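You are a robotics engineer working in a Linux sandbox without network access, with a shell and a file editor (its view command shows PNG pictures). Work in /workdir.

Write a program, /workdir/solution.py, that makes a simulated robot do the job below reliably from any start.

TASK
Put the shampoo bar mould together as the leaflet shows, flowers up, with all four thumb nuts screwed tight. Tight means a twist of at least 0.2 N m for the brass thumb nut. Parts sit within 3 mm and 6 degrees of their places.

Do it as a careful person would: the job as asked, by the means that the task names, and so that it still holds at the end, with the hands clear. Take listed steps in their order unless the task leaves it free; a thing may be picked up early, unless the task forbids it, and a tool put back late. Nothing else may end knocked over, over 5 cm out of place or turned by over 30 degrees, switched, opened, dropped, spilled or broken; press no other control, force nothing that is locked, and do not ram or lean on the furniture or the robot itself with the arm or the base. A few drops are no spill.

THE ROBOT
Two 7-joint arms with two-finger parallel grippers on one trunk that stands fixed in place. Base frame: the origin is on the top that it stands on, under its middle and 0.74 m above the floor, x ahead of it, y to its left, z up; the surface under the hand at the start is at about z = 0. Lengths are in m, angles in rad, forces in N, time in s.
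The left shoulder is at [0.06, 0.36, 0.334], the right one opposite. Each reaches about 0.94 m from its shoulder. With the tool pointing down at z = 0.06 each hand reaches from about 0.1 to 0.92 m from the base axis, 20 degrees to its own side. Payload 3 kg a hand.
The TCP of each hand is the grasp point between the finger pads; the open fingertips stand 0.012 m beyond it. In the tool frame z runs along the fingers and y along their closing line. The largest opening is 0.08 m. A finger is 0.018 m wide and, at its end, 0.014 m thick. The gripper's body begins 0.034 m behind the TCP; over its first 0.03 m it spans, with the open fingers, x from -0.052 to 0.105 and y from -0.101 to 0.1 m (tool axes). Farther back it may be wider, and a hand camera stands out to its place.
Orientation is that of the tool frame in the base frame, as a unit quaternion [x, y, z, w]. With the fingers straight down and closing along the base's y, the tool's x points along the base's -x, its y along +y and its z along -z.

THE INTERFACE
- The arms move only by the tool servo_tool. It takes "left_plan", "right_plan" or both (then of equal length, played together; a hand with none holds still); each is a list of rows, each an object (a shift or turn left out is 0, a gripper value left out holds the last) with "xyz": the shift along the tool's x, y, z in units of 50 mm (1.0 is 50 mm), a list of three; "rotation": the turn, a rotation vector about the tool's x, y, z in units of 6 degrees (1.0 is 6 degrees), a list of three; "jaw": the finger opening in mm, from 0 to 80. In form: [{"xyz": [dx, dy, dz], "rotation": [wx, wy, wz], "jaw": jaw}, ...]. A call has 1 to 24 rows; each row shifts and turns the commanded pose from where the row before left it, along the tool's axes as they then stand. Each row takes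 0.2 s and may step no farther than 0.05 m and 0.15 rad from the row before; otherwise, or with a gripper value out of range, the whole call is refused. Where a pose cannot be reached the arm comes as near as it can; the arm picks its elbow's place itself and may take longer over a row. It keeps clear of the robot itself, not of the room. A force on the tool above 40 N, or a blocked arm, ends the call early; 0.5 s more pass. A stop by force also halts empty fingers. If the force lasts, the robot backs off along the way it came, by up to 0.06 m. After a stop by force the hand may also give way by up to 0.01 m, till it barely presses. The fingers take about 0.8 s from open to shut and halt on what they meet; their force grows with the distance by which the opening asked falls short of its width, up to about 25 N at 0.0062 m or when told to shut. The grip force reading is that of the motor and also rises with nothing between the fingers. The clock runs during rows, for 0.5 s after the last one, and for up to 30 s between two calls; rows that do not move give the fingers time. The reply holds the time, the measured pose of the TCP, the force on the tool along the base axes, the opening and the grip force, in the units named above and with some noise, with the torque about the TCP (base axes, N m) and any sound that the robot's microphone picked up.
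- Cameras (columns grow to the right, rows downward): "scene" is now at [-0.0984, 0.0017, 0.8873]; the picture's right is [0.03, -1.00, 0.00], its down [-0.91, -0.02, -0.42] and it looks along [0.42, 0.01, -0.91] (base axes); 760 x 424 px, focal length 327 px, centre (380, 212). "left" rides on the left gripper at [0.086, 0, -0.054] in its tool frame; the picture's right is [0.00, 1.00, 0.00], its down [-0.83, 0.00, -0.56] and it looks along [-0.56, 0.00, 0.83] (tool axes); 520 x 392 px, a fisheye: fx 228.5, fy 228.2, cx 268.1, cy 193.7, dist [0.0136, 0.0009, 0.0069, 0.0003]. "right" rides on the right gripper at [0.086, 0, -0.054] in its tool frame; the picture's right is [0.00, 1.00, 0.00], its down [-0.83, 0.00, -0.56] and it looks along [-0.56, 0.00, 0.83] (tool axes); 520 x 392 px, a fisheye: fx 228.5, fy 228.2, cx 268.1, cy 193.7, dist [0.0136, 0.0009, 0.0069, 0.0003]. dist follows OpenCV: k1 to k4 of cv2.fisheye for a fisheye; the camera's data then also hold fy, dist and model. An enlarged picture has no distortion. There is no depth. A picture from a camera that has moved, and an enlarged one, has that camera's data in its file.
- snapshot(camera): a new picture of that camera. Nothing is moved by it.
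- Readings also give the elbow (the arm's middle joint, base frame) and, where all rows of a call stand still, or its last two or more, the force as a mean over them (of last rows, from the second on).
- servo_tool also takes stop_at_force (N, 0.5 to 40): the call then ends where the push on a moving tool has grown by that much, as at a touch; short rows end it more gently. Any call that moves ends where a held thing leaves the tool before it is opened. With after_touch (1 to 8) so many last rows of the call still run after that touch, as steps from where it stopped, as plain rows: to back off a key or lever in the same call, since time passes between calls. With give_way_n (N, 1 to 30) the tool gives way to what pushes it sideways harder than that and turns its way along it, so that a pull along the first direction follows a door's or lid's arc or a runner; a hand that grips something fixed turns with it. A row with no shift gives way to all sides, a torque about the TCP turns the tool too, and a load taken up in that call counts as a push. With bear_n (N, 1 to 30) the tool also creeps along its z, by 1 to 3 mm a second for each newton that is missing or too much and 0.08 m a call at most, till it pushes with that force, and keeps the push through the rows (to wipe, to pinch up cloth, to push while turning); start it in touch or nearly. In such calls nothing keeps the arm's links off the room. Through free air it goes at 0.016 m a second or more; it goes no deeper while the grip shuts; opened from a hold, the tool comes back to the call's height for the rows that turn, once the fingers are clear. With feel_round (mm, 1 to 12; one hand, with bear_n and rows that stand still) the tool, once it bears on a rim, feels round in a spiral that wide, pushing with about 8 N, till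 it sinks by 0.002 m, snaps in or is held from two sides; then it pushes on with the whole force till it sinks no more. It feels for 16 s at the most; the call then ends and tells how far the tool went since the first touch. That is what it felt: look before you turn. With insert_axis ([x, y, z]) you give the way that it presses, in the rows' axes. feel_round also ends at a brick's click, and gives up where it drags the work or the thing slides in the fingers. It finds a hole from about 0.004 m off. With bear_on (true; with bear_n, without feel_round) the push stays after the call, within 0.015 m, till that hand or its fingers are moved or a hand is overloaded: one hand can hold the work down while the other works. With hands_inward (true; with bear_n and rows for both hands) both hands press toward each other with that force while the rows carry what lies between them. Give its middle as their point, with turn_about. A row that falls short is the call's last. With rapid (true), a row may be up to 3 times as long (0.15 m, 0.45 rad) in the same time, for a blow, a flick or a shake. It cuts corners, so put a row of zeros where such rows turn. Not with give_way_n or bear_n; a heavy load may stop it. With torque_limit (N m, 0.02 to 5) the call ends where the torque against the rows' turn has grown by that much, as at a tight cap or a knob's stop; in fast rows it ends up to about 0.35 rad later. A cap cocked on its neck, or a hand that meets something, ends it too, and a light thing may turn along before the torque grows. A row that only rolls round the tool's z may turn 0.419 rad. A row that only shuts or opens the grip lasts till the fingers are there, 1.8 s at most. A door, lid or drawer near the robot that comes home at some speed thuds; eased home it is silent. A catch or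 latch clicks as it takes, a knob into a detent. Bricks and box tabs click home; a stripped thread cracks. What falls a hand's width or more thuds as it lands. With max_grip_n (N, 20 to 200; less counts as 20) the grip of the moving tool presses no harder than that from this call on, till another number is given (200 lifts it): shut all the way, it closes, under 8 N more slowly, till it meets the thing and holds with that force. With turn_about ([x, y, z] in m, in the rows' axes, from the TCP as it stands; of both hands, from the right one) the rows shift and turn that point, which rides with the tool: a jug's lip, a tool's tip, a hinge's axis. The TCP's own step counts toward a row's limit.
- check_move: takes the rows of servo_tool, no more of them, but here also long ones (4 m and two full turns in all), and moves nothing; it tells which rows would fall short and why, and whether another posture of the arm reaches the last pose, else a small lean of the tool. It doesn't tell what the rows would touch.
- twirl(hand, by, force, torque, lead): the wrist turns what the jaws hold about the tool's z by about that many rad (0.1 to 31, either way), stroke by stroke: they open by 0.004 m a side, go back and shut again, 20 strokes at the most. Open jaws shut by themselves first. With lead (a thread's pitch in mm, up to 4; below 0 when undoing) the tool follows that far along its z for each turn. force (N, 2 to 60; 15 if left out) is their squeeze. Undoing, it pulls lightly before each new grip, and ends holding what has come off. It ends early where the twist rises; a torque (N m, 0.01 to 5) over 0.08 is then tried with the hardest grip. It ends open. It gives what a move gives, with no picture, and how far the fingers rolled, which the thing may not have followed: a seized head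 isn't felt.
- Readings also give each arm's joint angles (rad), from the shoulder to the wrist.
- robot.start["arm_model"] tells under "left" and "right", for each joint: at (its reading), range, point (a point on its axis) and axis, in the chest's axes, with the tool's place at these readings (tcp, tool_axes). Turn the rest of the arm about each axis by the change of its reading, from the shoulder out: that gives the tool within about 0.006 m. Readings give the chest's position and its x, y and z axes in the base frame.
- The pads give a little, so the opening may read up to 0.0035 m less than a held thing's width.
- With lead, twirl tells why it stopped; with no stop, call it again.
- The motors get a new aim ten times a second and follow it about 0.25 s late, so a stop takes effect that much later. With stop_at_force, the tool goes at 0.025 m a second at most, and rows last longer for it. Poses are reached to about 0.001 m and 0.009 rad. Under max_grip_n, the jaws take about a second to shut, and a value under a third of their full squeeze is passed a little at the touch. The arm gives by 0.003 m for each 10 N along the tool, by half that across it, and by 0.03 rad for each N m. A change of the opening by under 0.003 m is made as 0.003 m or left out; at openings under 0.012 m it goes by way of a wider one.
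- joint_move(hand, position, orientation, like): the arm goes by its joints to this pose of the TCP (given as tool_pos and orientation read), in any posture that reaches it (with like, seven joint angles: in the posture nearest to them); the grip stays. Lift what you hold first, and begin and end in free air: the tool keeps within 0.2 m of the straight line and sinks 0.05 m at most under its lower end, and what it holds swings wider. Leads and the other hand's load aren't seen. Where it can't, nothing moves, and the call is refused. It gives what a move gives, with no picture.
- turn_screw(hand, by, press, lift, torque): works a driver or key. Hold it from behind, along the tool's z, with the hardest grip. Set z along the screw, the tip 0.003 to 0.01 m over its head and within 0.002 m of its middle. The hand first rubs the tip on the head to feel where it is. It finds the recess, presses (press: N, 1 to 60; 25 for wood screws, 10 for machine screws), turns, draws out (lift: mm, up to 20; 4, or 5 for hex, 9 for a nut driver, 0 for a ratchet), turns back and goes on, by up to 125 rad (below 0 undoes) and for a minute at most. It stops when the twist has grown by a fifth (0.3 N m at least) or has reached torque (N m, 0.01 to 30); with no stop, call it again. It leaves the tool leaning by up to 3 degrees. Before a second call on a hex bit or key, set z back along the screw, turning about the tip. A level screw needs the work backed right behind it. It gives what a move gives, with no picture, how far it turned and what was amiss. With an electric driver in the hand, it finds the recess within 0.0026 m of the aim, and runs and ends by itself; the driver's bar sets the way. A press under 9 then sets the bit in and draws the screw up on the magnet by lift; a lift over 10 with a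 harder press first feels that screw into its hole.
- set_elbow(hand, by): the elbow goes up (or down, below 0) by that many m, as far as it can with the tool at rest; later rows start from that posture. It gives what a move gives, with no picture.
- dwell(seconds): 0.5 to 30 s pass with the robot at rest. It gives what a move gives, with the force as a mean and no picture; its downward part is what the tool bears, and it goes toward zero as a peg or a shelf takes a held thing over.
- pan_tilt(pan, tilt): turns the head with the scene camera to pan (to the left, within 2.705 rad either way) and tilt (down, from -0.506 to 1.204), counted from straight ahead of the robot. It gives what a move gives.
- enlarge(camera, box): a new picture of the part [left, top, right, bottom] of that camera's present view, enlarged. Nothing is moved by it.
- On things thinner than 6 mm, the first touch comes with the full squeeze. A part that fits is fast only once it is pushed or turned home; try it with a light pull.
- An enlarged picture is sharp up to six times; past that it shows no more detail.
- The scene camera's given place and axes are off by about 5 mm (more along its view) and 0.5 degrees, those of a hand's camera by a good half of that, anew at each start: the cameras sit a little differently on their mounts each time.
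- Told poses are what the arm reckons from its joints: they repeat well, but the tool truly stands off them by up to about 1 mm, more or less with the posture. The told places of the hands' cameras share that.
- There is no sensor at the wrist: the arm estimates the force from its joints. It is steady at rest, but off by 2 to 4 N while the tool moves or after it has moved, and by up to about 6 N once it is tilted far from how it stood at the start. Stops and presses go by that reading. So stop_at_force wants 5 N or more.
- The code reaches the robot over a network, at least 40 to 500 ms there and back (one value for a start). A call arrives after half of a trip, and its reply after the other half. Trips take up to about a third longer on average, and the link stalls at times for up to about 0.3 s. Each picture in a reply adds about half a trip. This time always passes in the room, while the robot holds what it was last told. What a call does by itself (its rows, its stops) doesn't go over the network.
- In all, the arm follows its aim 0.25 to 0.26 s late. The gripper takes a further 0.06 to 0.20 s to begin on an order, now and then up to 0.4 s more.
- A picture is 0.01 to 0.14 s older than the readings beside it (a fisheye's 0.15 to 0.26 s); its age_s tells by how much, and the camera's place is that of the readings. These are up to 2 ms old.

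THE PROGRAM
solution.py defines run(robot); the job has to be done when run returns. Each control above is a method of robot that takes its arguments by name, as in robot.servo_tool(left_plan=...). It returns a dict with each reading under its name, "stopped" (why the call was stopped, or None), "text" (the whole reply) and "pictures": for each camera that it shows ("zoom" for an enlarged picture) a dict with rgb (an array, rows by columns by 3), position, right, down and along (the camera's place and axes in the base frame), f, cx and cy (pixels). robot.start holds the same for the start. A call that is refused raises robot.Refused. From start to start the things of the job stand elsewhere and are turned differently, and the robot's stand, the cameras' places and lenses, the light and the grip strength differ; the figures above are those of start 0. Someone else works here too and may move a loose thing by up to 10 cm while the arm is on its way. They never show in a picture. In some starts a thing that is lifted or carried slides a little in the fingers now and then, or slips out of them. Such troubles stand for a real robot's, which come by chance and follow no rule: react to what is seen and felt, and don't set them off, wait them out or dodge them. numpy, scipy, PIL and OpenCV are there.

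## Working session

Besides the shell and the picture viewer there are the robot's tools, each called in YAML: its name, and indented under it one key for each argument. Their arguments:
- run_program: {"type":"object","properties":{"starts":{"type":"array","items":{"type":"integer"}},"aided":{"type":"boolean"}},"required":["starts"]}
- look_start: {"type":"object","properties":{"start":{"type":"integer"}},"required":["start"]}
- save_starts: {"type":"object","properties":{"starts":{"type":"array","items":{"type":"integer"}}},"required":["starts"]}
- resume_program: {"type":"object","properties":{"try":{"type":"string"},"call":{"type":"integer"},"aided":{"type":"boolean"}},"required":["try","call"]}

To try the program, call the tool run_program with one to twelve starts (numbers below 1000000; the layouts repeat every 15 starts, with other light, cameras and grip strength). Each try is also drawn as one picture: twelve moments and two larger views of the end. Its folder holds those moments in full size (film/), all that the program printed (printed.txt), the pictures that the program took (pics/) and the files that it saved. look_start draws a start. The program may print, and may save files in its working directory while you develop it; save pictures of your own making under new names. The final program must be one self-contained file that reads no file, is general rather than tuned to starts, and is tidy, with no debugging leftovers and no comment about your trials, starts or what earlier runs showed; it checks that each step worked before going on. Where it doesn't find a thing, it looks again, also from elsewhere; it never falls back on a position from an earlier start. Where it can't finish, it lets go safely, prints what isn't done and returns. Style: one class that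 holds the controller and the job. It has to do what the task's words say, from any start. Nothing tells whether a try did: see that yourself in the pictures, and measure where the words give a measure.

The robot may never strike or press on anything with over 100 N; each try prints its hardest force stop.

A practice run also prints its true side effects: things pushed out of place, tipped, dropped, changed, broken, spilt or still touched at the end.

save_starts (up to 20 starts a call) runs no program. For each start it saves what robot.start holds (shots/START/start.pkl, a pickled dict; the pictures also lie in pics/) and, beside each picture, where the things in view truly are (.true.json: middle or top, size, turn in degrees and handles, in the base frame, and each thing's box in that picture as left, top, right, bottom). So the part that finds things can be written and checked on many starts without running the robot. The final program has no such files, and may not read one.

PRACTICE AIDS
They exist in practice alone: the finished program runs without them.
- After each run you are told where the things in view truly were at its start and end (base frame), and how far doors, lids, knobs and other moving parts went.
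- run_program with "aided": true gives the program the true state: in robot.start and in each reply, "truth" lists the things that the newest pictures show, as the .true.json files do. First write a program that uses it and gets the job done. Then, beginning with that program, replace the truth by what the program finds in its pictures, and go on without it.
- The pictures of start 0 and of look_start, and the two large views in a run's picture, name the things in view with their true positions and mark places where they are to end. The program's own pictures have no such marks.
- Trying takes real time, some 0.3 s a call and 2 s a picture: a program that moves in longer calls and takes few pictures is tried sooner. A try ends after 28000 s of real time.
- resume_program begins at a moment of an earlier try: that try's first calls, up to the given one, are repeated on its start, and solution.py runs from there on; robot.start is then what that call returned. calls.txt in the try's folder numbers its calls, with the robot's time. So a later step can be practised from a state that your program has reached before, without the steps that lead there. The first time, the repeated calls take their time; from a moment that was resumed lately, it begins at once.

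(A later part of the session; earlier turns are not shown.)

```bash
cd /workdir; sed -n 286,510p runs/022_start163/log.txt | cut -c1-250
```

```text
TAKE long divider [493.2 111.2   8.2  90.3  -0.1  -0.2] left grip [  0.    0.   49.8 180.    0.    0. ] roll -6 cost 8.0 open 18/18 drop 0.0 goal [313.4 119.7  27.  153.5   0.1  -0. ]
  157 273.5s servo l [339.9 171.9 210.3 -26.2  -0.2  -0.2] w 25.9 F [0.5 0.2 1.3] T [-0.12, 0.04, 0.06]  
  158 276.8s joint l [485.8 111.4 209.8 -89.5   0.2   6.4] w 25.9 F [ 1.3 -1.2  0.8] T [0.1, 0.08, 0.16]  
  159 278.4s servo l [486.3 110.8 117.5 -89.7   0.2   6.2] w 25.9 F [1.5 0.2 0.3] T [-0.14, 0.13, 0.16]  
    fit#145 v51 measure_loose long divider [492.6 110.7   8.1  90.2  -0.1  -0.2] d [-0.5  0.5 -0.1 -0.  -0.  -0.2] sup 0.81 sure 0.67 n 91 truth-est [ 0.5 -0.7  0. ] yaw -0.2 tilt 0
    fit#146 v51 measure_loose long divider [492.6  99.5   8.1  90.1  -0.1  -0.2] d [-1.2  0.  -0.  -0.  -0.  -0. ] sup 0.75 sure 0.38 n 83 truth-est [ 0.4 10.6  0. ] yaw -0.1 tilt 0
    fit#147 v51 measure_loose long divider [492.7 110.7   8.   90.2  -0.1  -0.2] d [ 4.9 -0.  -0.1 -0.   0.  -0. ] sup 0.81 sure 0.67 n 91 truth-est [ 0.4 -0.6  0.1] yaw -0.2 tilt 0
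    fit#148 v51 measure_loose long divider [492.7 110.7   8.   90.2  -0.1  -0.2] d [-5.  -0.  -0.1 -0.   0.  -0. ] sup 0.81 sure 0.67 n 91 truth-est [ 0.4 -0.7  0.1] yaw -0.2 tilt 0
    fit#149 v51 measure_loose long divider [492.7 110.8   8.   90.2  -0.1  -0.2] d [-9.9 -0.  -0.1 -0.   0.  -0. ] sup 0.81 sure 0.67 n 91 truth-est [ 0.4 -0.7  0.1] yaw -0.2 tilt 0
  161 281.0s servo l [489.6 110.6  82.8 -89.7   0.2   6.2] w 18.0 F [ 1.  -0.3  2.4] T [-0.01, 0.11, 0.24]  
    fit#150 v52 measure_loose long divider [492.4 110.5   7.9  90.1  -0.1  -0.2] d [-0.2  0.2 -0.2 -0.   0.  -0.1] sup 0.79 sure 0.72 n 107 truth-est [ 0.7 -0.5  0.2] yaw -0.1 tilt 0
    fit#151 v52 measure_loose long divider [492.4 110.5   7.9  90.1  -0.1  -0.2] d [-0.2  0.2 -0.2 -0.   0.  -0.1] sup 0.79 sure 0.72 n 107 truth-est [ 0.7 -0.5  0.2] yaw -0.1 tilt 0
  163 283.8s servo l [492.6 110.5  57.9 -90.    0.2   6.3] w 18.0 F [0.8 0.  1.8] T [-0.05, 0.1, 0.22] {'stop_at_force': 8} 
  164 285.2s servo l [491.7 110.4  57.8 -90.    0.2   6. ] w 3.6 F [-1.5 -0.6  2.4] T [-0.01, 0.28, 0.2]  
  165 286.9s servo l [491.1 110.9  72.7 -90.    0.2   6.3] w 3.4 F [ 0.4 -1.   0.8] T [0.0, 0.08, 0.01] {'stop_at_force': 15} 
  166 288.1s servo l [485.8 110.3 117.4 -90.    0.2   6.2] w 3.4 F [2.  0.6 0. ] T [-0.1, 0.17, 0.03]  
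  167 289.8s servo l [486.1 110.5 210.8 -90.    0.2   6.3] w 3.4 F [0.7 0.3 0.1] T [-0.12, -0.04, 0.08]  
  168 292.5s joint l [312.8 119.9 209.5 -26.7  -0.1   0. ] w 3.4 F [ 1.3 -0.3  0. ] T [0.0, 0.09, 0.02]  
    fit#152 v53 measure_base base [313.  120.3   7.3 -26.5   0.   -0. ] d [-0.4  0.6 -0.9 -0.   0.   0. ] sup 0.66 sure 0.65 n 807 truth-est [ 1.  -0.3  0.7] yaw 0.5 tilt 0
    fit#153 v53 measure_held long divider [313.  119.6 159.2 153.3   0.3  -0.1] d [-0.2 -0.2  0.5 -0.1 -0.2  0. ] sup 0.91 sure 0.79 n 91 truth-est [ 1.1 -0.6 -0.1] yaw -0.3 tilt 1
    fit#154 v53 measure_held long divider [313.1 119.6 158.6 153.3   0.4  -0.1] d [-0.3 -0.2  1.1 -0.1 -0.2  0. ] sup 0.93 sure 0.88 n 92 truth-est [ 1.1 -0.6  0.5] yaw -0.3 tilt 1
  170 294.9s servo l [312.7 120.6 130.3 -26.3   0.    0. ] w 3.4 F [1.1 0.8 1.5] T [-0.14, 0.1, 0.15]  
    fit#155 v54 measure_base base [313.2 119.7   7.6 -26.5  -0.    0. ] d [ 0.1 -0.6 -0.6 -0.  -0.   0. ] sup 0.69 sure 0.69 n 1022 truth-est [0.9 0.3 0.4] yaw 0.5 tilt 0
    fit#156 v54 measure_held long divider [311.2 121.1  80.5 153.7  -0.3  -0.2] d [ 1.6 -0.2 -0.  -0.1  0.2  0. ] sup 0.91 sure 0.65 n 93 truth-est [ 2.8 -1.  -1.4] yaw 0.3 tilt 1
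    fit#157 v54 measure_held long divider [312.1 120.7  79.4 153.8  -0.8  -0.2] d [ 0.5 -0.2  1.1 -0.2  0.8 -0. ] sup 0.90 sure 0.79 n 91 truth-est [ 1.6 -0.5 -0.3] yaw 0.2 tilt 1
  172 296.8s servo l [314.2 119.3 127.3 -26.2   0.1  -0. ] w 3.4 F [1.1 0.2 0.6] T [-0.17, 0.13, 0.15]  
  173 299.8s servo l [314.6 119.3  88.3 -26.3  -0.6  -0.2] w 3.4 F [0.  0.9 0.7] T [-0.1, 0.04, 0.02] {'stop_at_force': 9} STOP stopped in row 10 (left hand): the force on the tool changed by as much as was asked; the commanded pose now l
    fit#158 v55 measure_base base [313.8 119.4   7.7 -26.5  -0.    0.1] d [ 0.6 -0.4 -0.5  0.  -0.1  0. ] sup 0.68 sure 0.67 n 870 truth-est [0.2 0.7 0.3] yaw 0.5 tilt 0
    fit#159 v55 measure_held long divider [313.3 119.5  38.9 153.7   0.2   0. ] d [ 1.7 -0.2 -0.4 -0.2  0.4  0.1] sup 0.90 sure 0.85 n 93 truth-est [ 2.8 -0.5 -0.8] yaw 0.3 tilt 1
    fit#160 v55 measure_held long divider [312.2 120.   38.6 153.6  -1.4   0.1] d [ 3.  -0.3 -0.1 -0.2  2.   0.1] sup 0.88 sure 0.80 n 92 truth-est [ 3.3 -0.8 -0.5] yaw 0.4 tilt 1
  175 302.4s servo l [314.5 119.6 129.9 -26.2   0.    0. ] w 3.4 F [ 1.7  0.2 -0.1] T [0.0, 0.17, -0.04]  
  176 303.7s servo l [314.6 119.4 129.9 -26.2  -0.1   0. ] w 3.4 F [ 1.5  0.2 -0.2] T [-0.01, 0.15, -0.04]  
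    fit#161 v56 measure_base base [313.6 119.7   7.6 -26.5   0.1   0. ] d [-0.2  0.3 -0.6  0.1  0.  -0. ] sup 0.67 sure 0.66 n 1033 truth-est [0.4 0.4 0.4] yaw 0.5 tilt 0
    fit#162 v56 measure_held long divider [313.8 119.6  80.4 153.7  -0.1  -0.2] d [ 0.8 -0.2 -0.3 -0.1  0.2 -0. ] sup 0.89 sure 0.76 n 93 truth-est [ 1.2 -0.5 -1.3] yaw 0.3 tilt 1
    fit#163 v56 measure_held long divider [314.5 119.2  82.5 153.7  -0.2  -0.1] d [ 0.  -0.2 -2.4 -0.1  0.3  0. ] sup 0.90 sure 0.81 n 90 truth-est [ 0.4 -0.1 -3.4] yaw 0.3 tilt 1
  178 305.6s servo l [313.7 119.8 126.5 -26.2  -0.2  -1.4] w 3.4 F [ 1.5 -0.3  1. ] T [0.06, 0.12, 0.19]  
  179 308.5s servo l [313.4 119.2  88.5 -26.2  -0.4  -1.4] w 3.4 F [ 1.4 -0.6  2.2] T [0.08, 0.12, 0.15] {'stop_at_force': 9} STOP stopped in row 11 (left hand): the force on the tool changed by as much as was asked; the commanded pose now l
    fit#164 v57 measure_base base [313.2 119.3   7.6 -26.4   0.    0.1] d [-0.4 -0.4 -0.6  0.1 -0.   0. ] sup 0.67 sure 0.66 n 879 truth-est [0.8 0.8 0.4] yaw 0.4 tilt 0
    fit#165 v57 measure_held long divider [311.8 118.3  38.9 153.5   0.    1.2] d [ 1.5 -0.3 -0.2 -0.2  0.5  0.1] sup 0.89 sure 0.84 n 92 truth-est [ 3.   0.3 -0.8] yaw 0.5 tilt 1
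    fit#166 v57 measure_held long divider [311.  118.7  38.6 153.5  -1.1   1.2] d [ 2.3 -0.3  0.1 -0.2  1.6  0.1] sup 0.89 sure 0.85 n 92 truth-est [ 3.4  0.1 -0.5] yaw 0.5 tilt 1
  181 311.2s servo l [312.9 119.5 129.7 -26.2  -0.   -1.6] w 3.4 F [ 0.9  0.4 -0.3] T [-0.12, 0.11, -0.01]  
  182 312.5s servo l [314.  119.3 129.4 -26.3  -0.6  -0.3] w 3.4 F [0.7 0.8 0.8] T [-0.19, 0.05, 0.03]  
    fit#167 v58 measure_base base [313.5 119.6   7.7 -26.4   0.1   0.1] d [ 0.3  0.3 -0.5  0.1  0.   0. ] sup 0.68 sure 0.68 n 1036 truth-est [0.5 0.4 0.4] yaw 0.4 tilt 0
    fit#168 v58 measure_held long divider [313.2 119.2  79.6 153.7   0.3   0.1] d [ 1.1 -0.2 -0.  -0.2  0.3 -0. ] sup 0.93 sure 0.91 n 93 truth-est [ 1.8 -0.3 -0.5] yaw 0.3 tilt 0
    fit#169 v58 measure_held long divider [313.7 119.   78.9 153.7  -0.3   0.1] d [ 0.6 -0.2  0.7 -0.2  0.9 -0.1] sup 0.92 sure 0.83 n 93 truth-est [1.2 0.  0.2] yaw 0.3 tilt 0
  184 314.4s servo l [314.7 119.  126.9 -26.4  -0.3   1.2] w 3.4 F [0.7 0.  0.9] T [-0.11, 0.11, 0.14]  
  185 317.3s servo l [314.7 119.5  88.3 -26.2  -0.3   1.2] w 3.4 F [ 0.6 -0.7  2.2] T [0.01, 0.11, 0.12] {'stop_at_force': 9} STOP stopped in row 10 (left hand): the force on the tool changed by as much as was asked; the commanded pose now l
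    fit#170 v59 measure_base base [313.9 119.5   7.6 -26.5  -0.    0. ] d [ 0.4 -0.2 -0.6  0.  -0.  -0. ] sup 0.68 sure 0.66 n 876 truth-est [0.1 0.6 0.4] yaw 0.5 tilt 0
    fit#171 v59 measure_held long divider [314.9 120.4  38.3 153.6  -0.1  -1.5] d [ 0.5 -0.3  0.3 -0.2  0.4  0.1] sup 0.91 sure 0.86 n 93 truth-est [ 1.4  0.2 -0.1] yaw 0.4 tilt 1
    fit#172 v59 measure_held long divider [314.2 120.7  38.1 153.6  -1.1  -1.5] d [ 1.2 -0.3  0.4 -0.2  1.4  0.1] sup 0.89 sure 0.83 n 95 truth-est [1.6 0.1 0. ] yaw 0.4 tilt 1
  187 319.9s servo l [314.6 119.9 129.7 -26.2  -0.3   1.2] w 3.4 F [ 1.2 -0.4 -0.8] T [-0.13, 0.11, -0.03]  
  188 321.2s servo l [313.9 119.9 129.7 -26.4  -0.3   0.2] w 3.4 F [ 1.2 -0.2  0.2] T [-0.05, 0.14, 0.01]  
    fit#173 v60 measure_base base [313.4 119.    7.6 -26.5  -0.   -0.1] d [-0.5 -0.4 -0.6 -0.1  0.   0. ] sup 0.68 sure 0.68 n 1034 truth-est [0.5 0.9 0.4] yaw 0.5 tilt 0
    fit#174 v60 measure_held long divider [314.1 119.6  79.9 153.7   0.3  -0.1] d [ 0.1 -0.2 -0.  -0.2  0.2 -0. ] sup 0.89 sure 0.77 n 91 truth-est [1.  0.4 0.2] yaw 0.3 tilt 0
    fit#175 v60 measure_held long divider [313.6 119.8  79.3 153.7  -0.5  -0.1] d [ 0.7 -0.2  0.6 -0.2  0.9 -0. ] sup 0.91 sure 0.79 n 93 truth-est [1.3 0.3 0.8] yaw 0.3 tilt 0
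  190 323.1s servo l [313.1 119.8 126.7 -26.2  -0.3   1.2] w 3.4 F [ 1.5 -0.6  1.3] T [0.04, 0.09, 0.15]  
  191 326.0s servo l [312.8 119.4  88.2 -26.2  -0.3   1.2] w 3.4 F [ 1.7 -0.4  1.1] T [0.02, 0.13, 0.21] {'stop_at_force': 9} STOP stopped in row 10 (left hand): the force on the tool changed by as much as was asked; the commanded pose now l
    fit#176 v61 measure_base base [313.7 119.3   7.7 -26.4   0.    0.1] d [ 0.3  0.3 -0.5  0.1 -0.   0. ] sup 0.69 sure 0.67 n 845 truth-est [0.3 0.7 0.4] yaw 0.4 tilt 0
    fit#177 v61 measure_held long divider [312.4 120.6  38.4 153.6  -0.2  -1.5] d [ 1.2 -0.3 -0.  -0.2  0.5  0. ] sup 0.92 sure 0.80 n 93 truth-est [ 1.8  0.  -0.3] yaw 0.4 tilt 2
    fit#178 v61 measure_held long divider [312.3 120.6  38.1 153.7  -1.4  -1.5] d [ 1.3 -0.3  0.3 -0.2  1.8  0. ] sup 0.88 sure 0.82 n 94 truth-est [1.5 0.2 0. ] yaw 0.3 tilt 2
  193 328.7s servo l [312.6 120.6 129.5 -26.4  -0.3   1.2] w 3.4 F [ 1.6 -0.4  0. ] T [-0.05, 0.23, -0.08]  
  194 330.0s servo l [314.7 119.3 129.8 -26.3  -0.6  -0.1] w 3.4 F [ 1.5 -0.4  0. ] T [0.01, 0.21, 0.07]  
    fit#179 v62 measure_base base [313.5 119.3   7.8 -26.5   0.1   0.1] d [-0.2  0.  -0.4  0.1  0.  -0. ] sup 0.66 sure 0.66 n 1043 truth-est [0.5 0.7 0.3] yaw 0.5 tilt 0
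    fit#180 v62 measure_held long divider [313.9 119.5  80.1 153.8   0.3  -0.1] d [ 1.4 -0.2 -0.1 -0.2  0.4 -0.1] sup 0.93 sure 0.90 n 93 truth-est [ 2.2  0.5 -1. ] yaw 0.2 tilt 0
    fit#181 v62 measure_held long divider [314.4 119.2  79.4 153.8  -0.2  -0.1] d [ 0.9 -0.2  0.6 -0.2  0.9 -0.1] sup 0.92 sure 0.90 n 97 truth-est [ 1.6  0.8 -0.3] yaw 0.2 tilt 0
  196 331.8s servo l [314.8 118.9 126.3 -26.4  -0.4  -1.6] w 3.4 F [ 1.3 -0.6  0.4] T [0.0, 0.08, 0.17]  
  197 334.6s servo l [314.8 118.2  92.7 -26.2  -0.2  -1.5] w 3.4 F [0.4 0.3 0.5] T [-0.21, 0.13, 0.12] {'stop_at_force': 9} STOP stopped in row 9 (left hand): the force on the tool changed by as much as was asked; the commanded pose now li
    fit#182 v63 measure_base base [313.8 119.    7.6 -26.5   0.    0.1] d [ 0.3 -0.3 -0.6  0.1 -0.   0. ] sup 0.66 sure 0.64 n 887 truth-est [0.2 1.  0.4] yaw 0.5 tilt 0
    fit#183 v63 measure_held long divider [313.8 117.   43.  153.8  -0.3   1.2] d [ 0.5 -0.2 -0.1 -0.3  0.5 -0.1] sup 0.90 sure 0.81 n 98 truth-est [0.9 0.6 0.1] yaw 0.2 tilt 1
    fit#184 v63 measure_held long divider [312.6 117.6  42.9 153.7  -2.6   1.2] d [ 1.9 -0.2 -0.  -0.3  2.8 -0. ] sup 0.90 sure 0.65 n 95 truth-est [1.3 0.4 0.2] yaw 0.3 tilt 1
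  199 337.0s servo l [315.  118.  130.6 -26.2  -0.2  -1.5] w 3.4 F [ 1.4 -1.8  0.8] T [0.1, 0.12, 0.02]  
MISHAP the long divider doesn't go in [([0.315, 0.118, 0.066], -26.0, 1)]
  200 338.3s servo l [315.1 117.9 210.1 -26.3  -0.2  -1.4] w 3.4 F [ 1.2 -0.3  0.5] T [-0.01, 0.01, 0.06]  
  201 341.6s joint l [532.8 387.8 598.3  -2.2   4.7  -8.7] w 2.9 F [ 1.7 -0.5  0.8] T [-0.02, 0.05, 0.1]  
    fit#185 v64,65,66,67 find_base base [314.6 120.2   8.  -26.2   0.2  -0.1] d [ 0.8  1.2 -0.2 -0.   0.2  0.3] sup 0.75 sure 0.72 n 2122 truth-est [-0.8 -0.2  0.1] yaw 0.2 tilt 0
    fit#186 v64,65,66,67 find_part thumb nut [  97.1 -161.8    0.     0.    -0.    -0. ] d [ 3.1 -1.8  0.  -0.  -0.   0. ] sup 0.79 sure 0.73 n 39 truth-est [-1.1  2.8 -0. ] yaw 34.0 tilt 0
    fit#187 v64,65,66,67 find_part thumb nut [120.7   5.9   0.    0.   -0.    0. ] d [ 4.7 -0.1  0.   0.  -0.   0. ] sup 0.71 sure 0.71 n 37 truth-est [-0.7  1.1 -0. ] yaw 3.0 tilt 0
    fit#188 v64,65,66,67 find_part thumb nut [ 246.  -106.9    8.2    0.    -0.    -0. ] d [ 2.  -0.9  0.  -0.  -0.   0. ] sup 0.76 sure 0.65 n 49 truth-est [-2.   0.9 -0.2] yaw 12.0 tilt 0
    fit#189 v64,65,66,67 find_part thumb nut [ 244.4 -227.6    8.2   -0.    -0.    -0. ] d [ 0.4  0.4  0.  -0.  -0.  -0. ] sup 0.78 sure 0.77 n 45 truth-est [-2.4  1.6 -0.2] yaw 79.0 tilt 0
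    fit#190 v64,65,66,67 find_part clamp bar [365.7 469.    8.1   0.1  -0.    0.1] d [-2.3 -1.  -0.1  0.1 -0.   0.1] sup 0.87 sure 0.83 n 341 truth-est [ 2.4 -1.  -0.1] yaw -0.1 tilt 0
    fit#191 v64,65,66,67 find_part clamp bar [ 309.5 -150.8    8.1   90.3    0.1    0.1] d [ 1.2  2.5 -0.1  0.1  0.1  0.3] sup 0.74 sure 0.73 n 472 truth-est [-1.5  0.8 -0.1] yaw -0.3 tilt 0
    fit#192 v64,65,66,67 find_part short divider [ 437.4 -205.1    8.2    0.4    0.    -0.3] d [-0.6  2.9 -0.  -0.3  0.   0.4] sup 0.62 sure 0.39 n 159 truth-est [-9.4 -0.   0.3] yaw -0.4 tilt 0
    fit#193 v64,65,66,67 find_part short divider [ 429.9 -205.1    8.2    0.4    0.1   -0.4] d [ 2.5 -0.   0.  -0.1  0.1  0. ] sup 0.78 sure 0.71 n 159 truth-est [-1.9  0.   0.3] yaw -0.4 tilt 0
    fit#194 v64,65,66,67 find_part short divider [ 429.9 -205.1    8.2    0.4    0.1   -0.3] d [-2.5 -0.  -0.  -0.1  0.1  0. ] sup 0.78 sure 0.71 n 159 truth-est [-1.9  0.   0.3] yaw -0.4 tilt 0
    fit#195 v64,65,66,67 find_part short divider [ 443.9 -205.1    8.2    0.4   -0.    -0.4] d [ 1.6 -0.1  0.  -0.2 -0.   0. ] sup 0.56 sure 0.36 n 158 truth-est [-15.9  -0.    0.3] yaw -0.4 tilt 0
    fit#196 v64,65,66,67 find_part short divider [ 444.5 -205.1    8.2    0.4   -0.    -0.4] d [-2.9 -0.1 -0.  -0.2 -0.   0. ] sup 0.56 sure 0.37 n 158 truth-est [-16.5  -0.    0.3] yaw -0.4 tilt 0
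    fit#197 v64,65,66,67 find_part short divider [ 430.4 -252.2    8.2    0.3    0.1   -0.2] d [-7.6  3.8 -0.  -0.2  0.1  0.3] sup 0.81 sure 0.69 n 161 truth-est [-2.4  0.2  0.3] yaw -0.3 tilt 0
SURVEY missing []
      thumb nut [  97.1 -161.8    0.     0.    -0.    -0. ] truth-est [-1.1  2.8 -0. ] yaw 34.0 tilt 0
      thumb nut [120.7   5.9   0.    0.   -0.    0. ] truth-est [-0.7  1.1 -0. ] yaw 3.0 tilt 0
      thumb nut [ 246.  -106.9    8.2    0.    -0.    -0. ] truth-est [-2.   0.9 -0.2] yaw 12.0 tilt 0
      thumb nut [ 244.4 -227.6    8.2   -0.    -0.    -0. ] truth-est [-2.4  1.6 -0.2] yaw 79.0 tilt 0
      clamp bar [365.7 469.    8.1   0.1  -0.    0.1] truth-est [ 2.4 -1.  -0.1] yaw -0.1 tilt 0
      clamp bar [ 309.5 -150.8    8.1   90.3    0.1    0.1] truth-est [-1.5  0.8 -0.1] yaw -0.3 tilt 0
      short divider [ 429.9 -205.1    8.2    0.4    0.1   -0.4] truth-est [-1.9  0.   0.3] yaw -0.4 tilt 0
      short divider [ 430.4 -252.2    8.2    0.3    0.1   -0.2] truth-est [-2.4  0.2  0.3] yaw -0.3 tilt 0
  207 353.6s joint l [314.5 120.  209.9 153.8  -1.   -0.2] w 2.9 F [ 1.9 -0.2  0.3] T [-0.04, 0.04, 0.17]  
    fit#198 v68 measure_base base [313.9 120.3   7.2 -26.4   0.1   0.1] d [-0.7  0.1 -1.   0.1  0.  -0.2] sup 0.73 sure 0.72 n 808 truth-est [ 0.1 -0.3  0.9] yaw 0.4 tilt 0
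< truncated lines 99-128 >
...d [-0.1 -0.2  0.1 -0.2 -0.1 -0.6] sup 0.78 sure 0.63 n 93 truth-est [-2.5  2.8 -2.5] yaw 0.4 tilt 8
    fit#218 v74 measure_held long divider [313.1 118.2  49.2 -26.4   0.5  -1.4] d [-1.5 -0.3  1.5 -0.3 -0.8 -0.6] sup 0.83 sure 0.77 n 94 truth-est [-1.5  2.3 -1.1] yaw 0.4 tilt 8
  226 377.6s servo l [314.  119.5 130.2 153.   -0.    1.4] w 3.1 F [1.6 0.2 1.7] T [-0.15, 0.23, 0.0]  
  227 378.9s servo l [314.  119.9 129.8 153.    0.1  -0.2] w 3.1 F [ 0.8 -0.1  0.2] T [-0.04, 0.04, 0.08]  
    fit#219 v75 measure_base base [314.3 120.1   7.5 -26.4   0.2   0.1] d [-0.   0.2 -0.7  0.1  0.1 -0. ] sup 0.68 sure 0.67 n 1093 truth-est [-0.4  0.1  0.5] yaw 0.4 tilt 0
    fit#220 v75 measure_held long divider [314.2 120.3  79.7 -26.3   0.2   0.1] d [-0.1 -0.3  0.3 -0.1 -0.3 -0.7] sup 0.74 sure 0.63 n 95 truth-est [-3.3  2.8 -2.6] yaw 0.3 tilt 9
    fit#221 v75 measure_held long divider [311.1 121.9  79.3 -26.4   3.5   0. ] d [-3.5 -0.4  0.7 -0.2 -3.6 -0.7] sup 0.85 sure 0.77 n 92 truth-est [-1.4  1.7 -2.2] yaw 0.4 tilt 9
  229 381.0s servo l [314.3 119.4 130.2 152.9   3.3  -0.4] w 3.1 F [1.  0.1 0.8] T [0.0, 0.06, 0.03]  
    fit#222 v76 measure_base base [314.3 120.1   7.6 -26.4   0.2   0.1] d [ 0.   0.  -0.6  0.1  0.1  0. ] sup 0.69 sure 0.68 n 1055 truth-est [-0.4  0.   0.4] yaw 0.4 tilt 0
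    fit#223 v76 measure_held long divider [313.9 120.3  79.6 -26.3   0.4   0.2] d [-0.2  0.1  0.  -0.  -0.1 -0. ] sup 0.84 sure 0.75 n 92 truth-est [-1.   1.9 -2.5] yaw 0.3 tilt 6
    fit#224 v76 measure_held long divider [312.7 120.8  80.7 -26.3   2.2   0.2] d [-1.4  0.1 -1.1 -0.  -1.9 -0. ] sup 0.83 sure 0.74 n 91 truth-est [-0.5  1.6 -3.6] yaw 0.3 tilt 6
  231 382.9s servo l [315.3 118.4 127.8 153.    3.4   0.9] w 3.1 F [ 1.4  0.2 -0.5] T [-0.2, 0.14, 0.08]  
  232 385.4s servo l [314.9 117.9 100.6 153.    3.    1.2] w 3.1 F [ 1.2 -0.5  0.3] T [0.04, 0.06, 0.12] {'stop_at_force': 9} STOP stopped in row 8 (left hand): the force on the tool changed by as much as was asked; the commanded pose now li
    fit#225 v77 measure_base base [314.  119.7   7.5 -26.4   0.2  -0. ] d [-0.3 -0.4 -0.7  0.1  0.2 -0. ] sup 0.71 sure 0.72 n 874 truth-est [-0.2  0.4  0.6] yaw 0.4 tilt 0
    fit#226 v77 measure_held long divider [313.2 117.8  50.1 -26.4   0.5  -1.5] d [-0.7  0.2 -0.1 -0.2  0.  -0. ] sup 0.87 sure 0.71 n 154 truth-est [-0.6  2.7 -2. ] yaw 0.4 tilt 8
    fit#227 v77 measure_held long divider [312.1 118.6  52.7 -26.5   2.3  -1.4] d [-1.8 -0.  -2.8 -0.  -1.7  0.1] sup 0.84 sure 0.76 n 90 truth-est [-0.2  2.3 -4.6] yaw 0.5 tilt 8
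  234 387.8s servo l [314.5 118.7 130.6 153.    3.5   1.3] w 3.1 F [1.7 0.7 0.2] T [-0.08, 0.13, 0.0]  
  235 389.1s servo l [314.4 118.5 130.3 153.    3.4  -0.2] w 3.1 F [1.3 0.  0.7] T [0.02, -0.02, -0.02]  
    fit#228 v78 measure_base base [314.1 120.    7.4 -26.4   0.2   0.1] d [ 0.1  0.3 -0.8  0.1  0.1  0. ] sup 0.69 sure 0.67 n 1006 truth-est [-0.2  0.1  0.6] yaw 0.4 tilt 0
    fit#229 v78 measure_held long divider [313.5 119.6  79.6 -26.4   0.3  -0. ] d [-0.8 -0.   0.1  0.1 -0.2  0.1] sup 0.86 sure 0.76 n 91 truth-est [-1.6  1.5 -1.5] yaw 0.4 tilt 8
    fit#230 v78 measure_held long divider [312.1 120.2  80.1 -26.4   2.5  -0. ] d [-2.3 -0.1 -0.5 -0.  -2.3  0.1] sup 0.86 sure 0.75 n 91 truth-est [-1.   1.2 -2. ] yaw 0.4 tilt 8
  237 391.0s servo l [314.5 119.7 127.6 153.    3.7  -1.6] w 3.1 F [ 2.3 -1.2  2.3] T [0.1, 0.24, 0.16]  
  238 392.9s servo l [314.3 119.7 113.1 153.    3.5  -1.6] w 3.1 F [1.9 0.1 1.4] T [-0.11, 0.15, 0.16] {'stop_at_force': 9} STOP stopped in row 5 (left hand): the force on the tool changed by as much as was asked; the commanded pose now li
    fit#231 v79 measure_base base [314.3 120.    7.6 -26.4   0.2   0.1] d [ 0.2 -0.  -0.6  0.2  0.1  0. ] sup 0.69 sure 0.69 n 1013 truth-est [-0.3  0.2  0.4] yaw 0.4 tilt 0
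    fit#232 v79 measure_held long divider [313.2 122.1  62.6 -26.4   0.    1.2] d [-1.6  0.1 -0.1 -0.1  0.1  0.2] sup 0.82 sure 0.72 n 92 truth-est [-2.   2.4 -2.5] yaw 0.4 tilt 12
    fit#233 v79 measure_held long divider [312.6 122.3  64.8 -26.4   0.8   1.2] d [-2.1  0.1 -2.4 -0.2 -0.7  0.2] sup 0.83 sure 0.71 n 89 truth-est [-1.7  2.3 -4.7] yaw 0.4 tilt 12
  240 395.0s servo l [313.6 119.8 130.9 153.    3.6  -1.6] w 3.1 F [ 0.8 -0.3  0.7] T [-0.09, -0.03, 0.11]  
MISHAP the long divider doesn't go in [([0.311, 0.124, 0.083], 154.0, 12)]
  241 397.0s servo l [314.4 119.3 209.8 153.    3.6  -1.6] w 3.1 F [ 1.6 -0.1  0.6] T [-0.08, 0.18, 0.07]  
  242 401.8s joint l [533.9 387.3 598.   -2.7   4.6  -8.8] w 3.1 F [ 0.2 -0.5  1.1] T [0.03, -0.01, 0.03]  
    fit#234 v80,81,82,83 find_base base [314.3 120.3   8.1 -26.3   0.1  -0.2] d [ 0.1  0.3 -0.1 -0.2  0.2  0.1] sup 0.75 sure 0.72 n 2118 truth-est [-0.5 -0.4 -0.1] yaw 0.3 tilt 0
    fit#235 v80,81,82,83 find_part thumb nut [  97.2 -161.7    0.     0.    -0.    -0. ] d [ 3.2 -1.7  0.  -0.  -0.   0. ] sup 0.79 sure 0.74 n 39 truth-est [-1.2  2.7 -0. ] yaw 34.0 tilt 0
    fit#236 v80,81,82,83 find_part thumb nut [120.5   5.8   0.    0.   -0.    0. ] d [ 2.5 -0.2  0.   0.  -0.   0. ] sup 0.71 sure 0.70 n 37 truth-est [-0.5  1.2 -0. ] yaw 3.0 tilt 0
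    fit#237 v80,81,82,83 find_part thumb nut [ 246.  -106.9    8.2    0.    -0.    -0. ] d [ 2.  -0.9  0.  -0.  -0.   0. ] sup 0.79 sure 0.70 n 49 truth-est [-2.   0.9 -0.2] yaw 12.0 tilt 0
    fit#238 v80,81,82,83 find_part thumb nut [ 244.4 -227.7    8.2   -0.    -0.    -0. ] d [ 0.4  0.3  0.  -0.  -0.  -0. ] sup 0.77 sure 0.67 n 45 truth-est [-2.4  1.7 -0.2] yaw 79.0 tilt 0
    fit#239 v80,81,82,83 find_part clamp bar [365.7 469.    8.1   0.1  -0.    0.2] d [-2.3 -1.  -0.1  0.2 -0.   0.1] sup 0.87 sure 0.84 n 341 truth-est [ 2.3 -1.  -0.1] yaw -0.1 tilt 0
    fit#240 v80,81,82,83 find_part clamp bar [ 309.5 -150.8    8.1   90.3    0.1    0.1] d [-0.8  2.5 -0.1  0.1  0.1  0.3] sup 0.74 sure 0.74 n 472 truth-est [-1.5  0.8 -0.1] yaw -0.3 tilt 0
    fit#241 v80,81,82,83 find_part short divider [ 436.6 -205.1    8.2    0.4    0.    -0.3] d [-1.4  2.9 -0.  -0.3  0.   0.4] sup 0.65 sure 0.41 n 159 truth-est [-8.6 -0.   0.3] yaw -0.4 tilt 0
    fit#242 v80,81,82,83 find_part short divider [ 429.8 -205.1    8.2    0.4    0.1   -0.3] d [ 3.3 -0.   0.  -0.1  0.1  0. ] sup 0.80 sure 0.69 n 159 truth-est [-1.9  0.   0.3] yaw -0.4 tilt 0
    fit#243 v80,81,82,83 find_part short divider [ 429.9 -205.1    8.2    0.4    0.1   -0.3] d [-1.7 -0.  -0.  -0.1  0.1  0. ] sup 0.80 sure 0.70 n 159 truth-est [-1.9  0.   0.3] yaw -0.4 tilt 0
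    fit#244 v80,81,82,83 find_part short divider [ 442.8 -205.1    8.2    0.3    0.    -0.4] d [ 1.2 -0.1  0.  -0.2  0.  -0. ] sup 0.60 sure 0.36 n 158 truth-est [-14.8  -0.    0.3] yaw -0.3 tilt 0
    fit#245 v80,81,82,83 find_part short divider [ 443.9 -205.1    8.2    0.3    0.    -0.5] d [-2.7 -0.1 -0.  -0.2 -0.  -0. ] sup 0.59 sure 0.36 n 158 truth-est [-15.9  -0.    0.3] yaw -0.3 tilt 0
    fit#246 v80,81,82,83 find_part short divider [ 440.9 -252.1    8.2    0.3    0.1   -0.1] d [ 2.9  3.9 -0.  -0.1  0.1  0.3] sup 0.66 sure 0.44 n 160 truth-est [-12.9   0.1   0.3] yaw -0.3 tilt 0
    fit#247 v80,81,82,83 find_part short divider [ 430.3 -252.3    8.2    0.3    0.1   -0.2] d [-0.6 -0.1 -0.  -0.1  0.1 -0. ] sup 0.82 sure 0.70 n 161 truth-est [-2.4  0.2  0.3] yaw -0.3 tilt 0
    fit#248 v80,81,82,83 find_part short divider [ 430.4 -252.3    8.2    0.3    0.1   -0.2] d [-5.5 -0.1 -0.  -0.1  0.1 -0. ] sup 0.82 sure 0.70 n 161 truth-est [-2.4  0.2  0.3] yaw -0.3 tilt 0
    fit#249 v80,81,82,83 find_part short divider [ 442.1 -252.2    8.2    0.4    0.1   -0.2] d [-3.8 -0.1 -0.  -0.1  0.   0. ] sup 0.65 sure 0.41 n 160 truth-est [-14.1   0.1   0.3] yaw -0.4 tilt 0
    fit#250 v80,81,82,83 find_part short divider [ 443.2 -252.2    8.2    0.4    0.1   -0.2] d [-7.7 -0.1 -0.  -0.1 -0.   0. ] sup 0.63 sure 0.39 n 160 truth-est [-15.2   0.1   0.3] yaw -0.4 tilt 0
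SURVEY missing []
      thumb nut [  97.2 -161.7    0.     0.    -0.    -0. ] truth-est [-1.2  2.7 -0. ] yaw 34.0 tilt 0
      thumb nut [120.5   5.8   0.    0.   -0.    0. ] truth-est [-0.5  1.2 -0. ] yaw 3.0 tilt 0
      thumb nut [ 246.  -106.9    8.2    0.    -0.    -0. ] truth-est [-2.   0.9 -0.2] yaw 12.0 tilt 0
      thumb nut [ 244.4 -227.7    8.2   -0.    -0.    -0. ] truth-est [-2.4  1.7 -0.2] yaw 79.0 tilt 0
      clamp bar [365.7 469.    8.1   0.1  -0.    0.2] truth-est [ 2.3 -1.  -0.1] yaw -0.1 tilt 0
      clamp bar [ 309.5 -150.8    8.1   90.3    0.1    0.1] truth-est [-1.5  0.8 -0.1] yaw -0.3 tilt 0
      short divider [ 429.9 -205.1    8.2    0.4    0.1   -0.3] truth-est [-1.9  0.   0.3] yaw -0.4 tilt 0
      short divider [ 430.3 -252.3    8.2    0.3    0.1   -0.2] truth-est [-2.4  0.2  0.3] yaw -0.3 tilt 0
  248 413.2s joint l [356.1 311.5 210.  -45.2   3.2  -0.4] w 3.1 F [1.5 0.2 0.1] T [-0.02, 0.11, 0.16]  
  249 415.1s servo l [355.6 311.5  98.7 -45.3   3.2  -0.3] w 3.1 F [ 1.3 -0.3  0.1] T [-0.17, 0.1, 0.16]  
    fit#251 v84 measure_held long divider [356.9 309.5  47.9 135.3   0.6   0.2] d [-1.7  0.2  0.2 -0.1 -0.2  0.2] sup 0.67 sure 0.61 n 92 truth-est [ 1.2 -1.7 -2.8] yaw -0.3 tilt 11
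    fit#252 v84 measure_held long divider [356.7 309.4  44.7 135.2   7.6   0.3] d [-1.7  0.2  3.3 -0.1 -7.2  0.3] sup 0.89 sure 0.63 n 93 truth-est [ 3.3 -3.7  0.6] yaw -0.2 tilt 11
  251 416.9s servo l [360.5 306.8  74.4 -45.2  10.7  -0.2] w 3.1 F [ 0.7 -0.4  1. ] T [-0.08, 0.03, 0.14]  
  252 418.6s servo l [360.8 306.5  61.6 -45.1  10.9  -0.1] w 3.1 F [ 1.5 -0.1  3.7] T [0.04, 0.22, 0.17] {'stop_at_force': 6} 
  253 419.9s servo l [360.4 306.7  61.4 -45.2  10.9  -0.2] w 18.0 F [ 1.2 -0.2  0.8] T [-0.08, 0.17, 0.22]  
  254 421.6s servo l [360.4 306.2 121.2 -45.2  10.9  -0.2] w 18.0 F [0.6 0.1 0.5] T [-0.04, 0.03, 0.11]  
TAKE long divider [356.5 310.5   8.2 135.3   0.    0. ] left grip [-14.    0.   39.8 180.    0.    0. ] roll 0 cost 2.1 open 18/18 drop 0.0 goal [314.4 120.3  27.6 153.7  -0.1   0.2]
  255 423.1s servo l [360.8 307.1 210.2 -45.1  10.6  -0.1] w 18.0 F [ 1.  -0.4 -1. ] T [-0.11, 0.09, 0.08]  
  256 424.4s joint l [367.4 299.9 210.4 -44.9   0.1  -0. ] w 18.0 F [ 1.5 -0.2  1.1] T [-0.11, 0.18, 0.1]  
  257 426.1s servo l [366.5 299.9 108.1 -44.9   0.1  -0. ] w 26.2 F [0.6 0.6 1.2] T [-0.17, 0.09, 0.13]  
    fit#253 v85 measure_loose long divider [357.6 306.4   8.3 135.6   0.1  -0. ] d [-3.7  2.1  0.1 -0.   0.1  0.2] sup 0.93 sure 0.55 n 257 truth-est [ 1.4 -0.4 -0.2] yaw 0.4 tilt 0
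    fit#254 v85 measure_loose long divider [363.4 300.8   8.5 135.6   0.1  -0. ] d [ 1.9 -0.   0.1 -0.  -0.   0. ] sup 0.91 sure 0.46 n 246 truth-est [-4.4  5.2 -0.4] yaw 0.4 tilt 0
    fit#255 v85 measure_loose long divider [358.1 305.9   8.3 135.6   0.1  -0. ] d [ 4.3 -0.   0.  -0.  -0.   0. ] sup 0.93 sure 0.60 n 256 truth-est [ 0.9  0.1 -0.2] yaw 0.4 tilt 0
    fit#256 v85 measure_loose long divider [356.  308.    8.5 135.6   0.2  -0. ] d [-2.7  0.   0.2  0.   0.1 -0. ] sup 0.93 sure 0.59 n 255 truth-est [ 3.1 -2.1 -0.4] yaw 0.4 tilt 0
    fit#257 v85 measure_loose long divider [352.5 311.4   8.5 135.6   0.1  -0. ] d [-2.9 -0.   0.2  0.  -0.  -0. ] sup 0.90 sure 0.55 n 259 truth-est [ 6.5 -5.4 -0.4] yaw 0.4 tilt 0
  259 428.6s servo l [367.8 296.2  73.2 -44.5   0.    0. ] w 18.0 F [1.4 0.2 1.1] T [-0.11, 0.14, 0.22]  
    fit#258 v86 measure_loose long divider [357.7 306.4   8.4 135.5  -0.   -0. ] d [-0.  -0.   0.1  0.  -0.1 -0. ] sup 0.94 sure 0.65 n 162 truth-est [ 1.3 -0.4 -0.3] yaw 0.5 tilt 0
    fit#259 v86 measure_loose long divider [357.6 306.4   8.4 135.5   0.   -0. ] d [ 0.  -0.   0.1  0.  -0.1 -0. ] sup 0.94 sure 0.65 n 162 truth-est [ 1.4 -0.4 -0.3] yaw 0.5 tilt 0
    fit#260 v86 measure_loose long divider [358.4 305.6   8.1 135.5  -0.    0. ] d [ 2.9  0.  -0.3  0.  -0.  -0. ] sup 0.94 sure 0.77 n 161 truth-est [ 0.6  0.4 -0. ] yaw 0.5 tilt 0
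    fit#261 v86 measure_loose long divider [358.3 305.8   8.2 135.5  -0.    0. ] d [ 1.1  0.  -0.3  0.  -0.  -0. ] sup 0.95 sure 0.79 n 161 truth-est [ 0.7  0.2 -0.1] yaw 0.5 tilt 0
    fit#262 v86 measure_loose long divider [356.1 307.9   8.7 135.5   0.3   0. ] d [ 0.2  0.   0.2  0.   0.3 -0. ] sup 0.93 sure 0.80 n 161 truth-est [ 3.  -2.  -0.6] yaw 0.5 tilt 0
    fit#263 v86 measure_loose long divider [354.3 309.6   8.6 135.5   0.2   0. ] d [0.7 0.  0.2 0.  0.2 0. ] sup 0.95 sure 0.88 n 159 truth-est [ 4.7 -3.7 -0.5] yaw 0.5 tilt 0
  261 430.8s servo l [364.8 299.   73.2 -44.4   0.    0. ] w 18.0 F [ 0.7 -0.3  1.4] T [-0.01, 0.02, 0.16]  
    fit#264 v87 measure_loose long divider [354.2 309.5   8.7 135.5   0.3   0. ] d [ 0.   0.2  0.1  0.   0.1 -0. ] sup 0.92 sure 0.70 n 163 truth-est [ 4.9 -3.6 -0.6] yaw 0.5 tilt 0
    fit#265 v87 measure_loose long divider [354.2 309.5   8.7 135.5   0.3   0. ] d [ 0.   0.2  0.1  0.   0.1 -0. ] sup 0.92 sure 0.70 n 163 truth-est [ 4.9 -3.6 -0.6] yaw 0.5 tilt 0
    fit#266 v87 measure_loose long divider [355.9 307.8   8.9 135.5   0.5   0.1] d [1.5 0.  0.1 0.  0.1 0. ] sup 0.92 sure 0.68 n 161 truth-est [ 3.2 -1.9 -0.8] yaw 0.5 tilt 0
    fit#267 v87 measure_loose long divider [354.2 309.5   8.8 135.5   0.4   0.1] d [1.9 0.  0.  0.  0.1 0. ] sup 0.93 sure 0.71 n 163 truth-est [ 4.9 -3.6 -0.7] yaw 0.5 tilt 0
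    fit#268 v87 measure_loose long divider [354.  309.6   8.9 135.5   0.4   0.1] d [-1.9  0.   0.1  0.   0.   0. ] sup 0.92 sure 0.69 n 163 truth-est [ 5.  -3.7 -0.8] yaw 0.5 tilt 0
    fit#269 v87 measure_loose long divider [352.6 311.    9.  135.5   0.6   0.1] d [-1.8  0.   0.3  0.   0.3 -0. ] sup 0.89 sure 0.61 n 160 truth-est [ 6.6 -5.2 -0.9] yaw 0.5 tilt 0
  263 433.4s servo l [364.7 299.1  49.1 -44.4   0.    0. ] w 18.0 F [ 1.1 -0.2  2.1] T [-0.17, 0.08, 0.25] {'stop_at_force': 8} 
  264 434.7s servo l [364.6 299.1  48.9 -44.4  -0.4  -0.3] w 3.6 F [ 0.8 -0.7  1.4] T [-0.1, 0.12, 0.19]  
  265 436.4s servo l [364.4 299.5  64.1 -44.4  -0.4  -0.4] w 3.6 F [ 0.2 -0.1  0.5] T [-0.03, 0.04, 0.11] {'stop_at_force': 15} 
  266 437.7s servo l [363.5 299.7 108.9 -44.5  -0.3  -0.4] w 3.6 F [0.8 0.  0.6] T [-0.05, 0.02, 0.02]  
  267 439.1s servo l [364.3 299.9 210.7 -44.4  -0.2  -0.3] w 3.6 F [1.6 0.  0.3] T [-0.13, 0.23, 0.0]  
  268 441.4s joint l [327.5 113.9 210.2 -26.6  -0.1  -0.2] w 3.6 F [1.2 0.8 0.3] T [-0.05, 0.21, 0.09]  
    fit#270 v88 measure_base base [313.4 120.5   7.2 -26.5   0.1   0.1] d [-0.9  0.2 -1.   0.1  0.  -0.2] sup 0.67 sure 0.64 n 843 truth-est [ 0.5 -0.4  0.8] yaw 0.5 tilt 0
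    fit#271 v88 measure_held long divider [317.8 118.3 170.4 153.4   0.2   0.1] d [-3.3 -0.2 -0.  -0.1 -0.1  0. ] sup 0.89 sure 0.54 n 98 truth-est [ 2.3 -0.4 -1.3] yaw -0.4 tilt 0
    fit#272 v88 measure_held long divider [317.7 118.4 171.6 153.4   1.2   0. ] d [-3.2 -0.2 -1.3 -0.1 -1.1  0. ] sup 0.91 sure 0.59 n 98 truth-est [ 2.7 -0.6 -2.5] yaw -0.4 tilt 0
MISHAP the long divider can't be fitted as it is held [([0.32, 0.118, 0.192], -27.0, 0)]
  270 445.4s joint l [533.6 386.6 598.4  -2.4   4.5  -8.6] w 3.6 F [ 0.5 -0.7  0.6] T [-0.06, -0.03, 0.08]  
```

```bash
cd /workdir; sed -n 291,325p runs/022_start150/log.txt | cut -c1-420
```

```text
TAKE long wall [368.2 326.5   7.9   0.    0.   -0. ] left grip [  0.    0.   40.3 180.    0.    0. ] roll 0 cost 0.4 open 26/26 drop 0.0 goal [320.8 161.3  27.9 -13.4  -0.   -0.1]
  156 250.6s servo l [293.5  48.5 210.2 166.7   0.5   0.2] w 26.0 F [ 1.2 -0.4  0.4] T [-0.02, 0.2, -0.06]  
  157 252.9s joint l [ 368.2  327.   209.5 -179.9   -0.1    0.2] w 26.0 F [ 0.7  0.1 -0.4] T [-0.08, 0.02, -0.02]  
  158 254.4s servo l [ 367.4  326.4  108.1 -179.9   -0.2   -0. ] w 34.0 F [ 0.1  0.4 -0.5] T [-0.08, 0.04, -0.05]  
    fit#155 v52 measure_loose long wall [367.5 326.3   8.1  -0.    0.   -0. ] d [-0.7 -0.2  0.2 -0.   0.  -0.1] sup 0.95 sure 0.94 n 201 truth-est [ 0.5 -0.3 -0.2] yaw 0.0 tilt 0
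  160 256.7s servo l [ 367.3  326.7   73.6 -179.9   -0.1   -0. ] w 26.0 F [0.3 0.2 0.3] T [-0.04, 0.15, 0.0]  
    fit#156 v53 measure_loose long wall [368.4 326.3   8.2   0.    0.   -0. ] d [ 0.9  0.   0.1 -0.   0.   0. ] sup 0.90 sure 0.78 n 184 truth-est [-0.4 -0.4 -0.3] yaw -0.0 tilt 0
    fit#157 v53 measure_loose long wall [368.4 326.3   8.2   0.    0.   -0. ] d [ 0.9  0.   0.1 -0.   0.   0. ] sup 0.90 sure 0.78 n 184 truth-est [-0.4 -0.4 -0.3] yaw -0.0 tilt 0
  162 259.0s servo l [ 368.2  326.2   48.5 -179.8   -0.1   -0. ] w 26.0 F [0.1 0.7 0. ] T [-0.12, 0.08, 0.07] {'stop_at_force': 8} 
  163 260.4s servo l [ 368.1  326.1   48.6 -179.8   -0.1   -0. ] w 12.0 F [0.4 0.5 0.2] T [-0.1, 0.11, 0.08]  
  164 262.1s servo l [ 368.2  326.2   63.7 -179.9   -0.1   -0. ] w 12.0 F [ 0.3  0.2 -1. ] T [-0.01, 0.04, -0.06] {'stop_at_force': 15} 
  165 263.2s servo l [ 368.1  326.   109.1 -179.8   -0.1   -0. ] w 12.0 F [ 0.  -0.3 -0.8] T [0.0, 0.09, -0.11]  
  166 264.7s servo l [ 368.   326.3  210.4 -179.8   -0.2   -0. ] w 12.0 F [ 0.3 -0.4 -1.1] T [-0.02, -0.02, -0.08]  
  167 266.1s joint l [363.  271.9 210.6 175.8  -0.1  -0.5] w 0.0 F [ 0.4 -0.2 -0.3] T [-0.06, 0.04, -0.09] {'unlike': [-0.34, -0.05, -0.02, 0.03, -0.03, 0.02, -0.18]} STOP stopped (left hand): the held thing left the tool; the commanded pose is now the measured one
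      | heard: thud / stopped (left hand): the held thing left the tool; the commanded pose is now the measured one
MISHAP the arm was held up on its way [([0.293, 0.048, 0.051], -13.0, 0), ([0.368, 0.326, 0.031], 0.0, 0)]
  168 267.2s servo l [363.4 272.1 210.6 175.8  -0.1  -0.3] w 6.0 F [ 0.7 -0.4  0.1] T [-0.03, 0.08, -0.1]  
  169 272.1s joint l [534.1 387.1 598.3  -2.5   4.6  -8.7] w 6.0 F [ 0.7 -0.6  0.3] T [0.03, 0.17, -0.09]  
    fit#158 v54,55,56,57 find_base base [307.1 103.5   8.5 -13.3  -0.2   0. ] d [-0.1 -1.1  0.3 -0.  -0.2  0.1] sup 0.84 sure 0.82 n 1493 truth-est [ 0.   0.4 -0.4] yaw 0.3 tilt 0
    fit#159 v54,55,56,57 find_part long wall [352.5 314.8   8.2 177.3  -0.4  -0. ] d [-6.4 -1.1 -0.  -0.  -0.4  0.3] sup 0.33 sure 0.33 n 422 truth-est [ 14.4  -3.7 -17.3] yaw -0.3 tilt 90
    fit#160 v54,55,56,57 find_part long wall [347.3 283.6   8.2 177.2  -0.1  -1.2] d [-2.  12.3 -0.  -1.2 -0.1  0.2] sup 0.43 sure 0.32 n 421 truth-est [ 19.7  27.9 -17.3] yaw -0.2 tilt 90
    fit#161 v54,55,56,57 find_part long wall [470.6 308.6   8.3 177.1   0.    0.1] d [-14.6  -1.4   0.1   0.1   0.    0.1] sup 0.17 sure 0.14 n 301 truth-est [-103.6    2.3  -17.4] yaw -0.1 tilt 90
    fit#162 v54,55,56,57 find_part long wall [582.8 -25.3   0.   84.2  -0.1  -0. ] d [-5.3 -4.8  0.  -0.  -0.1 -5.8] sup 0.17 sure 0.15 n 350 truth-est [-289.8   73.4   27.8] yaw 82.8 tilt 0
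    fit#163 v54,55,56,57 find_part long wall [465.7 289.5   8.2   8.7   0.    0.1] d [ 7.7 -4.5  0.   0.1  0.   8.7] sup 0.16 sure 0.14 n 304 truth-est [-98.7  21.6 -17.4] yaw -11.7 tilt 90
    fit#164 v54,55,56,57 find_part long wall [234.3 332.9   8.2 177.2  -0.   -0.3] d [  2.4 -12.8   0.   -0.3  -0.    0.2] sup 0.20 sure 0.16 n 422 truth-est [132.7 -21.8 -17.4] yaw -0.2 tilt 90
    fit#165 v54,55,56,57 find_part long wall [571.1  85.8   0.   89.5   0.1   0.3] d [-4.8 10.6  0.   0.3  0.1  2.5] sup 0.37 sure 0.35 n 345 truth-est [-278.3  -37.8   27.8] yaw 77.5 tilt 0
    fit#166 v54,55,56,57 find_part long wall [254.4 325.    8.2 154.9  -0.1  -0.1] d [ 0.4  3.4 -0.  -0.1 -0.1 -4.1] sup 0.12 sure 0.10 n 445 truth-est [112.5 -14.  -17.3] yaw 22.1 tilt 90
    fit#167 v54,55,56,57 find_part long wall [440.  303.9   8.2  11.9   0.1   0.1] d [ -5.6 -13.1  -0.    0.1   0.1  -3.1] sup 0.13 sure 0.09 n 327 truth-est [-73.1   7.1 -17.3] yaw -14.9 tilt 90
    fit#168 v54,55,56,57 find_part long wall [364.1 282.8   8.2 157.8  -0.1  -0.1] d [-4.2 -0.4 -0.  -0.1 -0.1 -1.2] sup 0.16 sure 0.14 n 433 truth-est [  2.9  28.2 -17.3] yaw 19.2 tilt 90
    fit#169 v54,55,56,57 find_part long wall [389.8 281.5   8.2 177.1   0.2  -1.1] d [ 7.7  3.8 -0.  -1.1  0.1  6.1] sup 0.40 sure 0.32 n 379 truth-est [-22.7  30.  -17.3] yaw -0.1 tilt 90
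    fit#170 v54,55,56,57 find_part long wall [552.8  76.5  -0.  104.5   0.2   0.1] d [ 4.8 10.4 -0.   0.1  0.2  2.5] sup 0.27 sure 0.26 n 361 truth-est [-259.8  -28.6   27.9] yaw 62.5 tilt 0
    fit#171 v54,55,56,57 find_part thumb nut [ 242.3 -322.3    0.     0.    -0.    -0. ] d [ 4.3 -4.3  0.  -0.  -0.   0. ] sup 0.81 sure 0.70 n 43 truth-est [-2.3  2.3 -0. ] yaw -72.0 tilt 0
    fit#172 v54,55,56,57 find_part thumb nut [ 125.4 -243.4    0.    -0.    -0.    -0. ] d [ 3.4 -3.4  0.  -0.  -0.  -0. ] sup 0.79 sure 0.68 n 37 truth-est [-0.4  2.4 -0. ] yaw 83.0 tilt 0
    fit#173 v54,55,56,57 find_part thumb nut [ 122. -138.    0.    0.   -0.   -0.] d [ 2. -2.  0. -0. -0.  0.] sup 0.85 sure 0.82 n 39 truth-est [-1.  2. -0.] yaw 20.0 tilt 0
    fit#174 v54,55,56,57 find_part thumb nut [269.7 -46.6   8.2  -0.   -0.   -0. ] d [ 1.7 -0.6  0.  -0.  -0.  -0. ] sup 0.83 sure 0.74 n 74 truth-est [-0.7  1.6 -0.2] yaw -5.0 tilt 0
```

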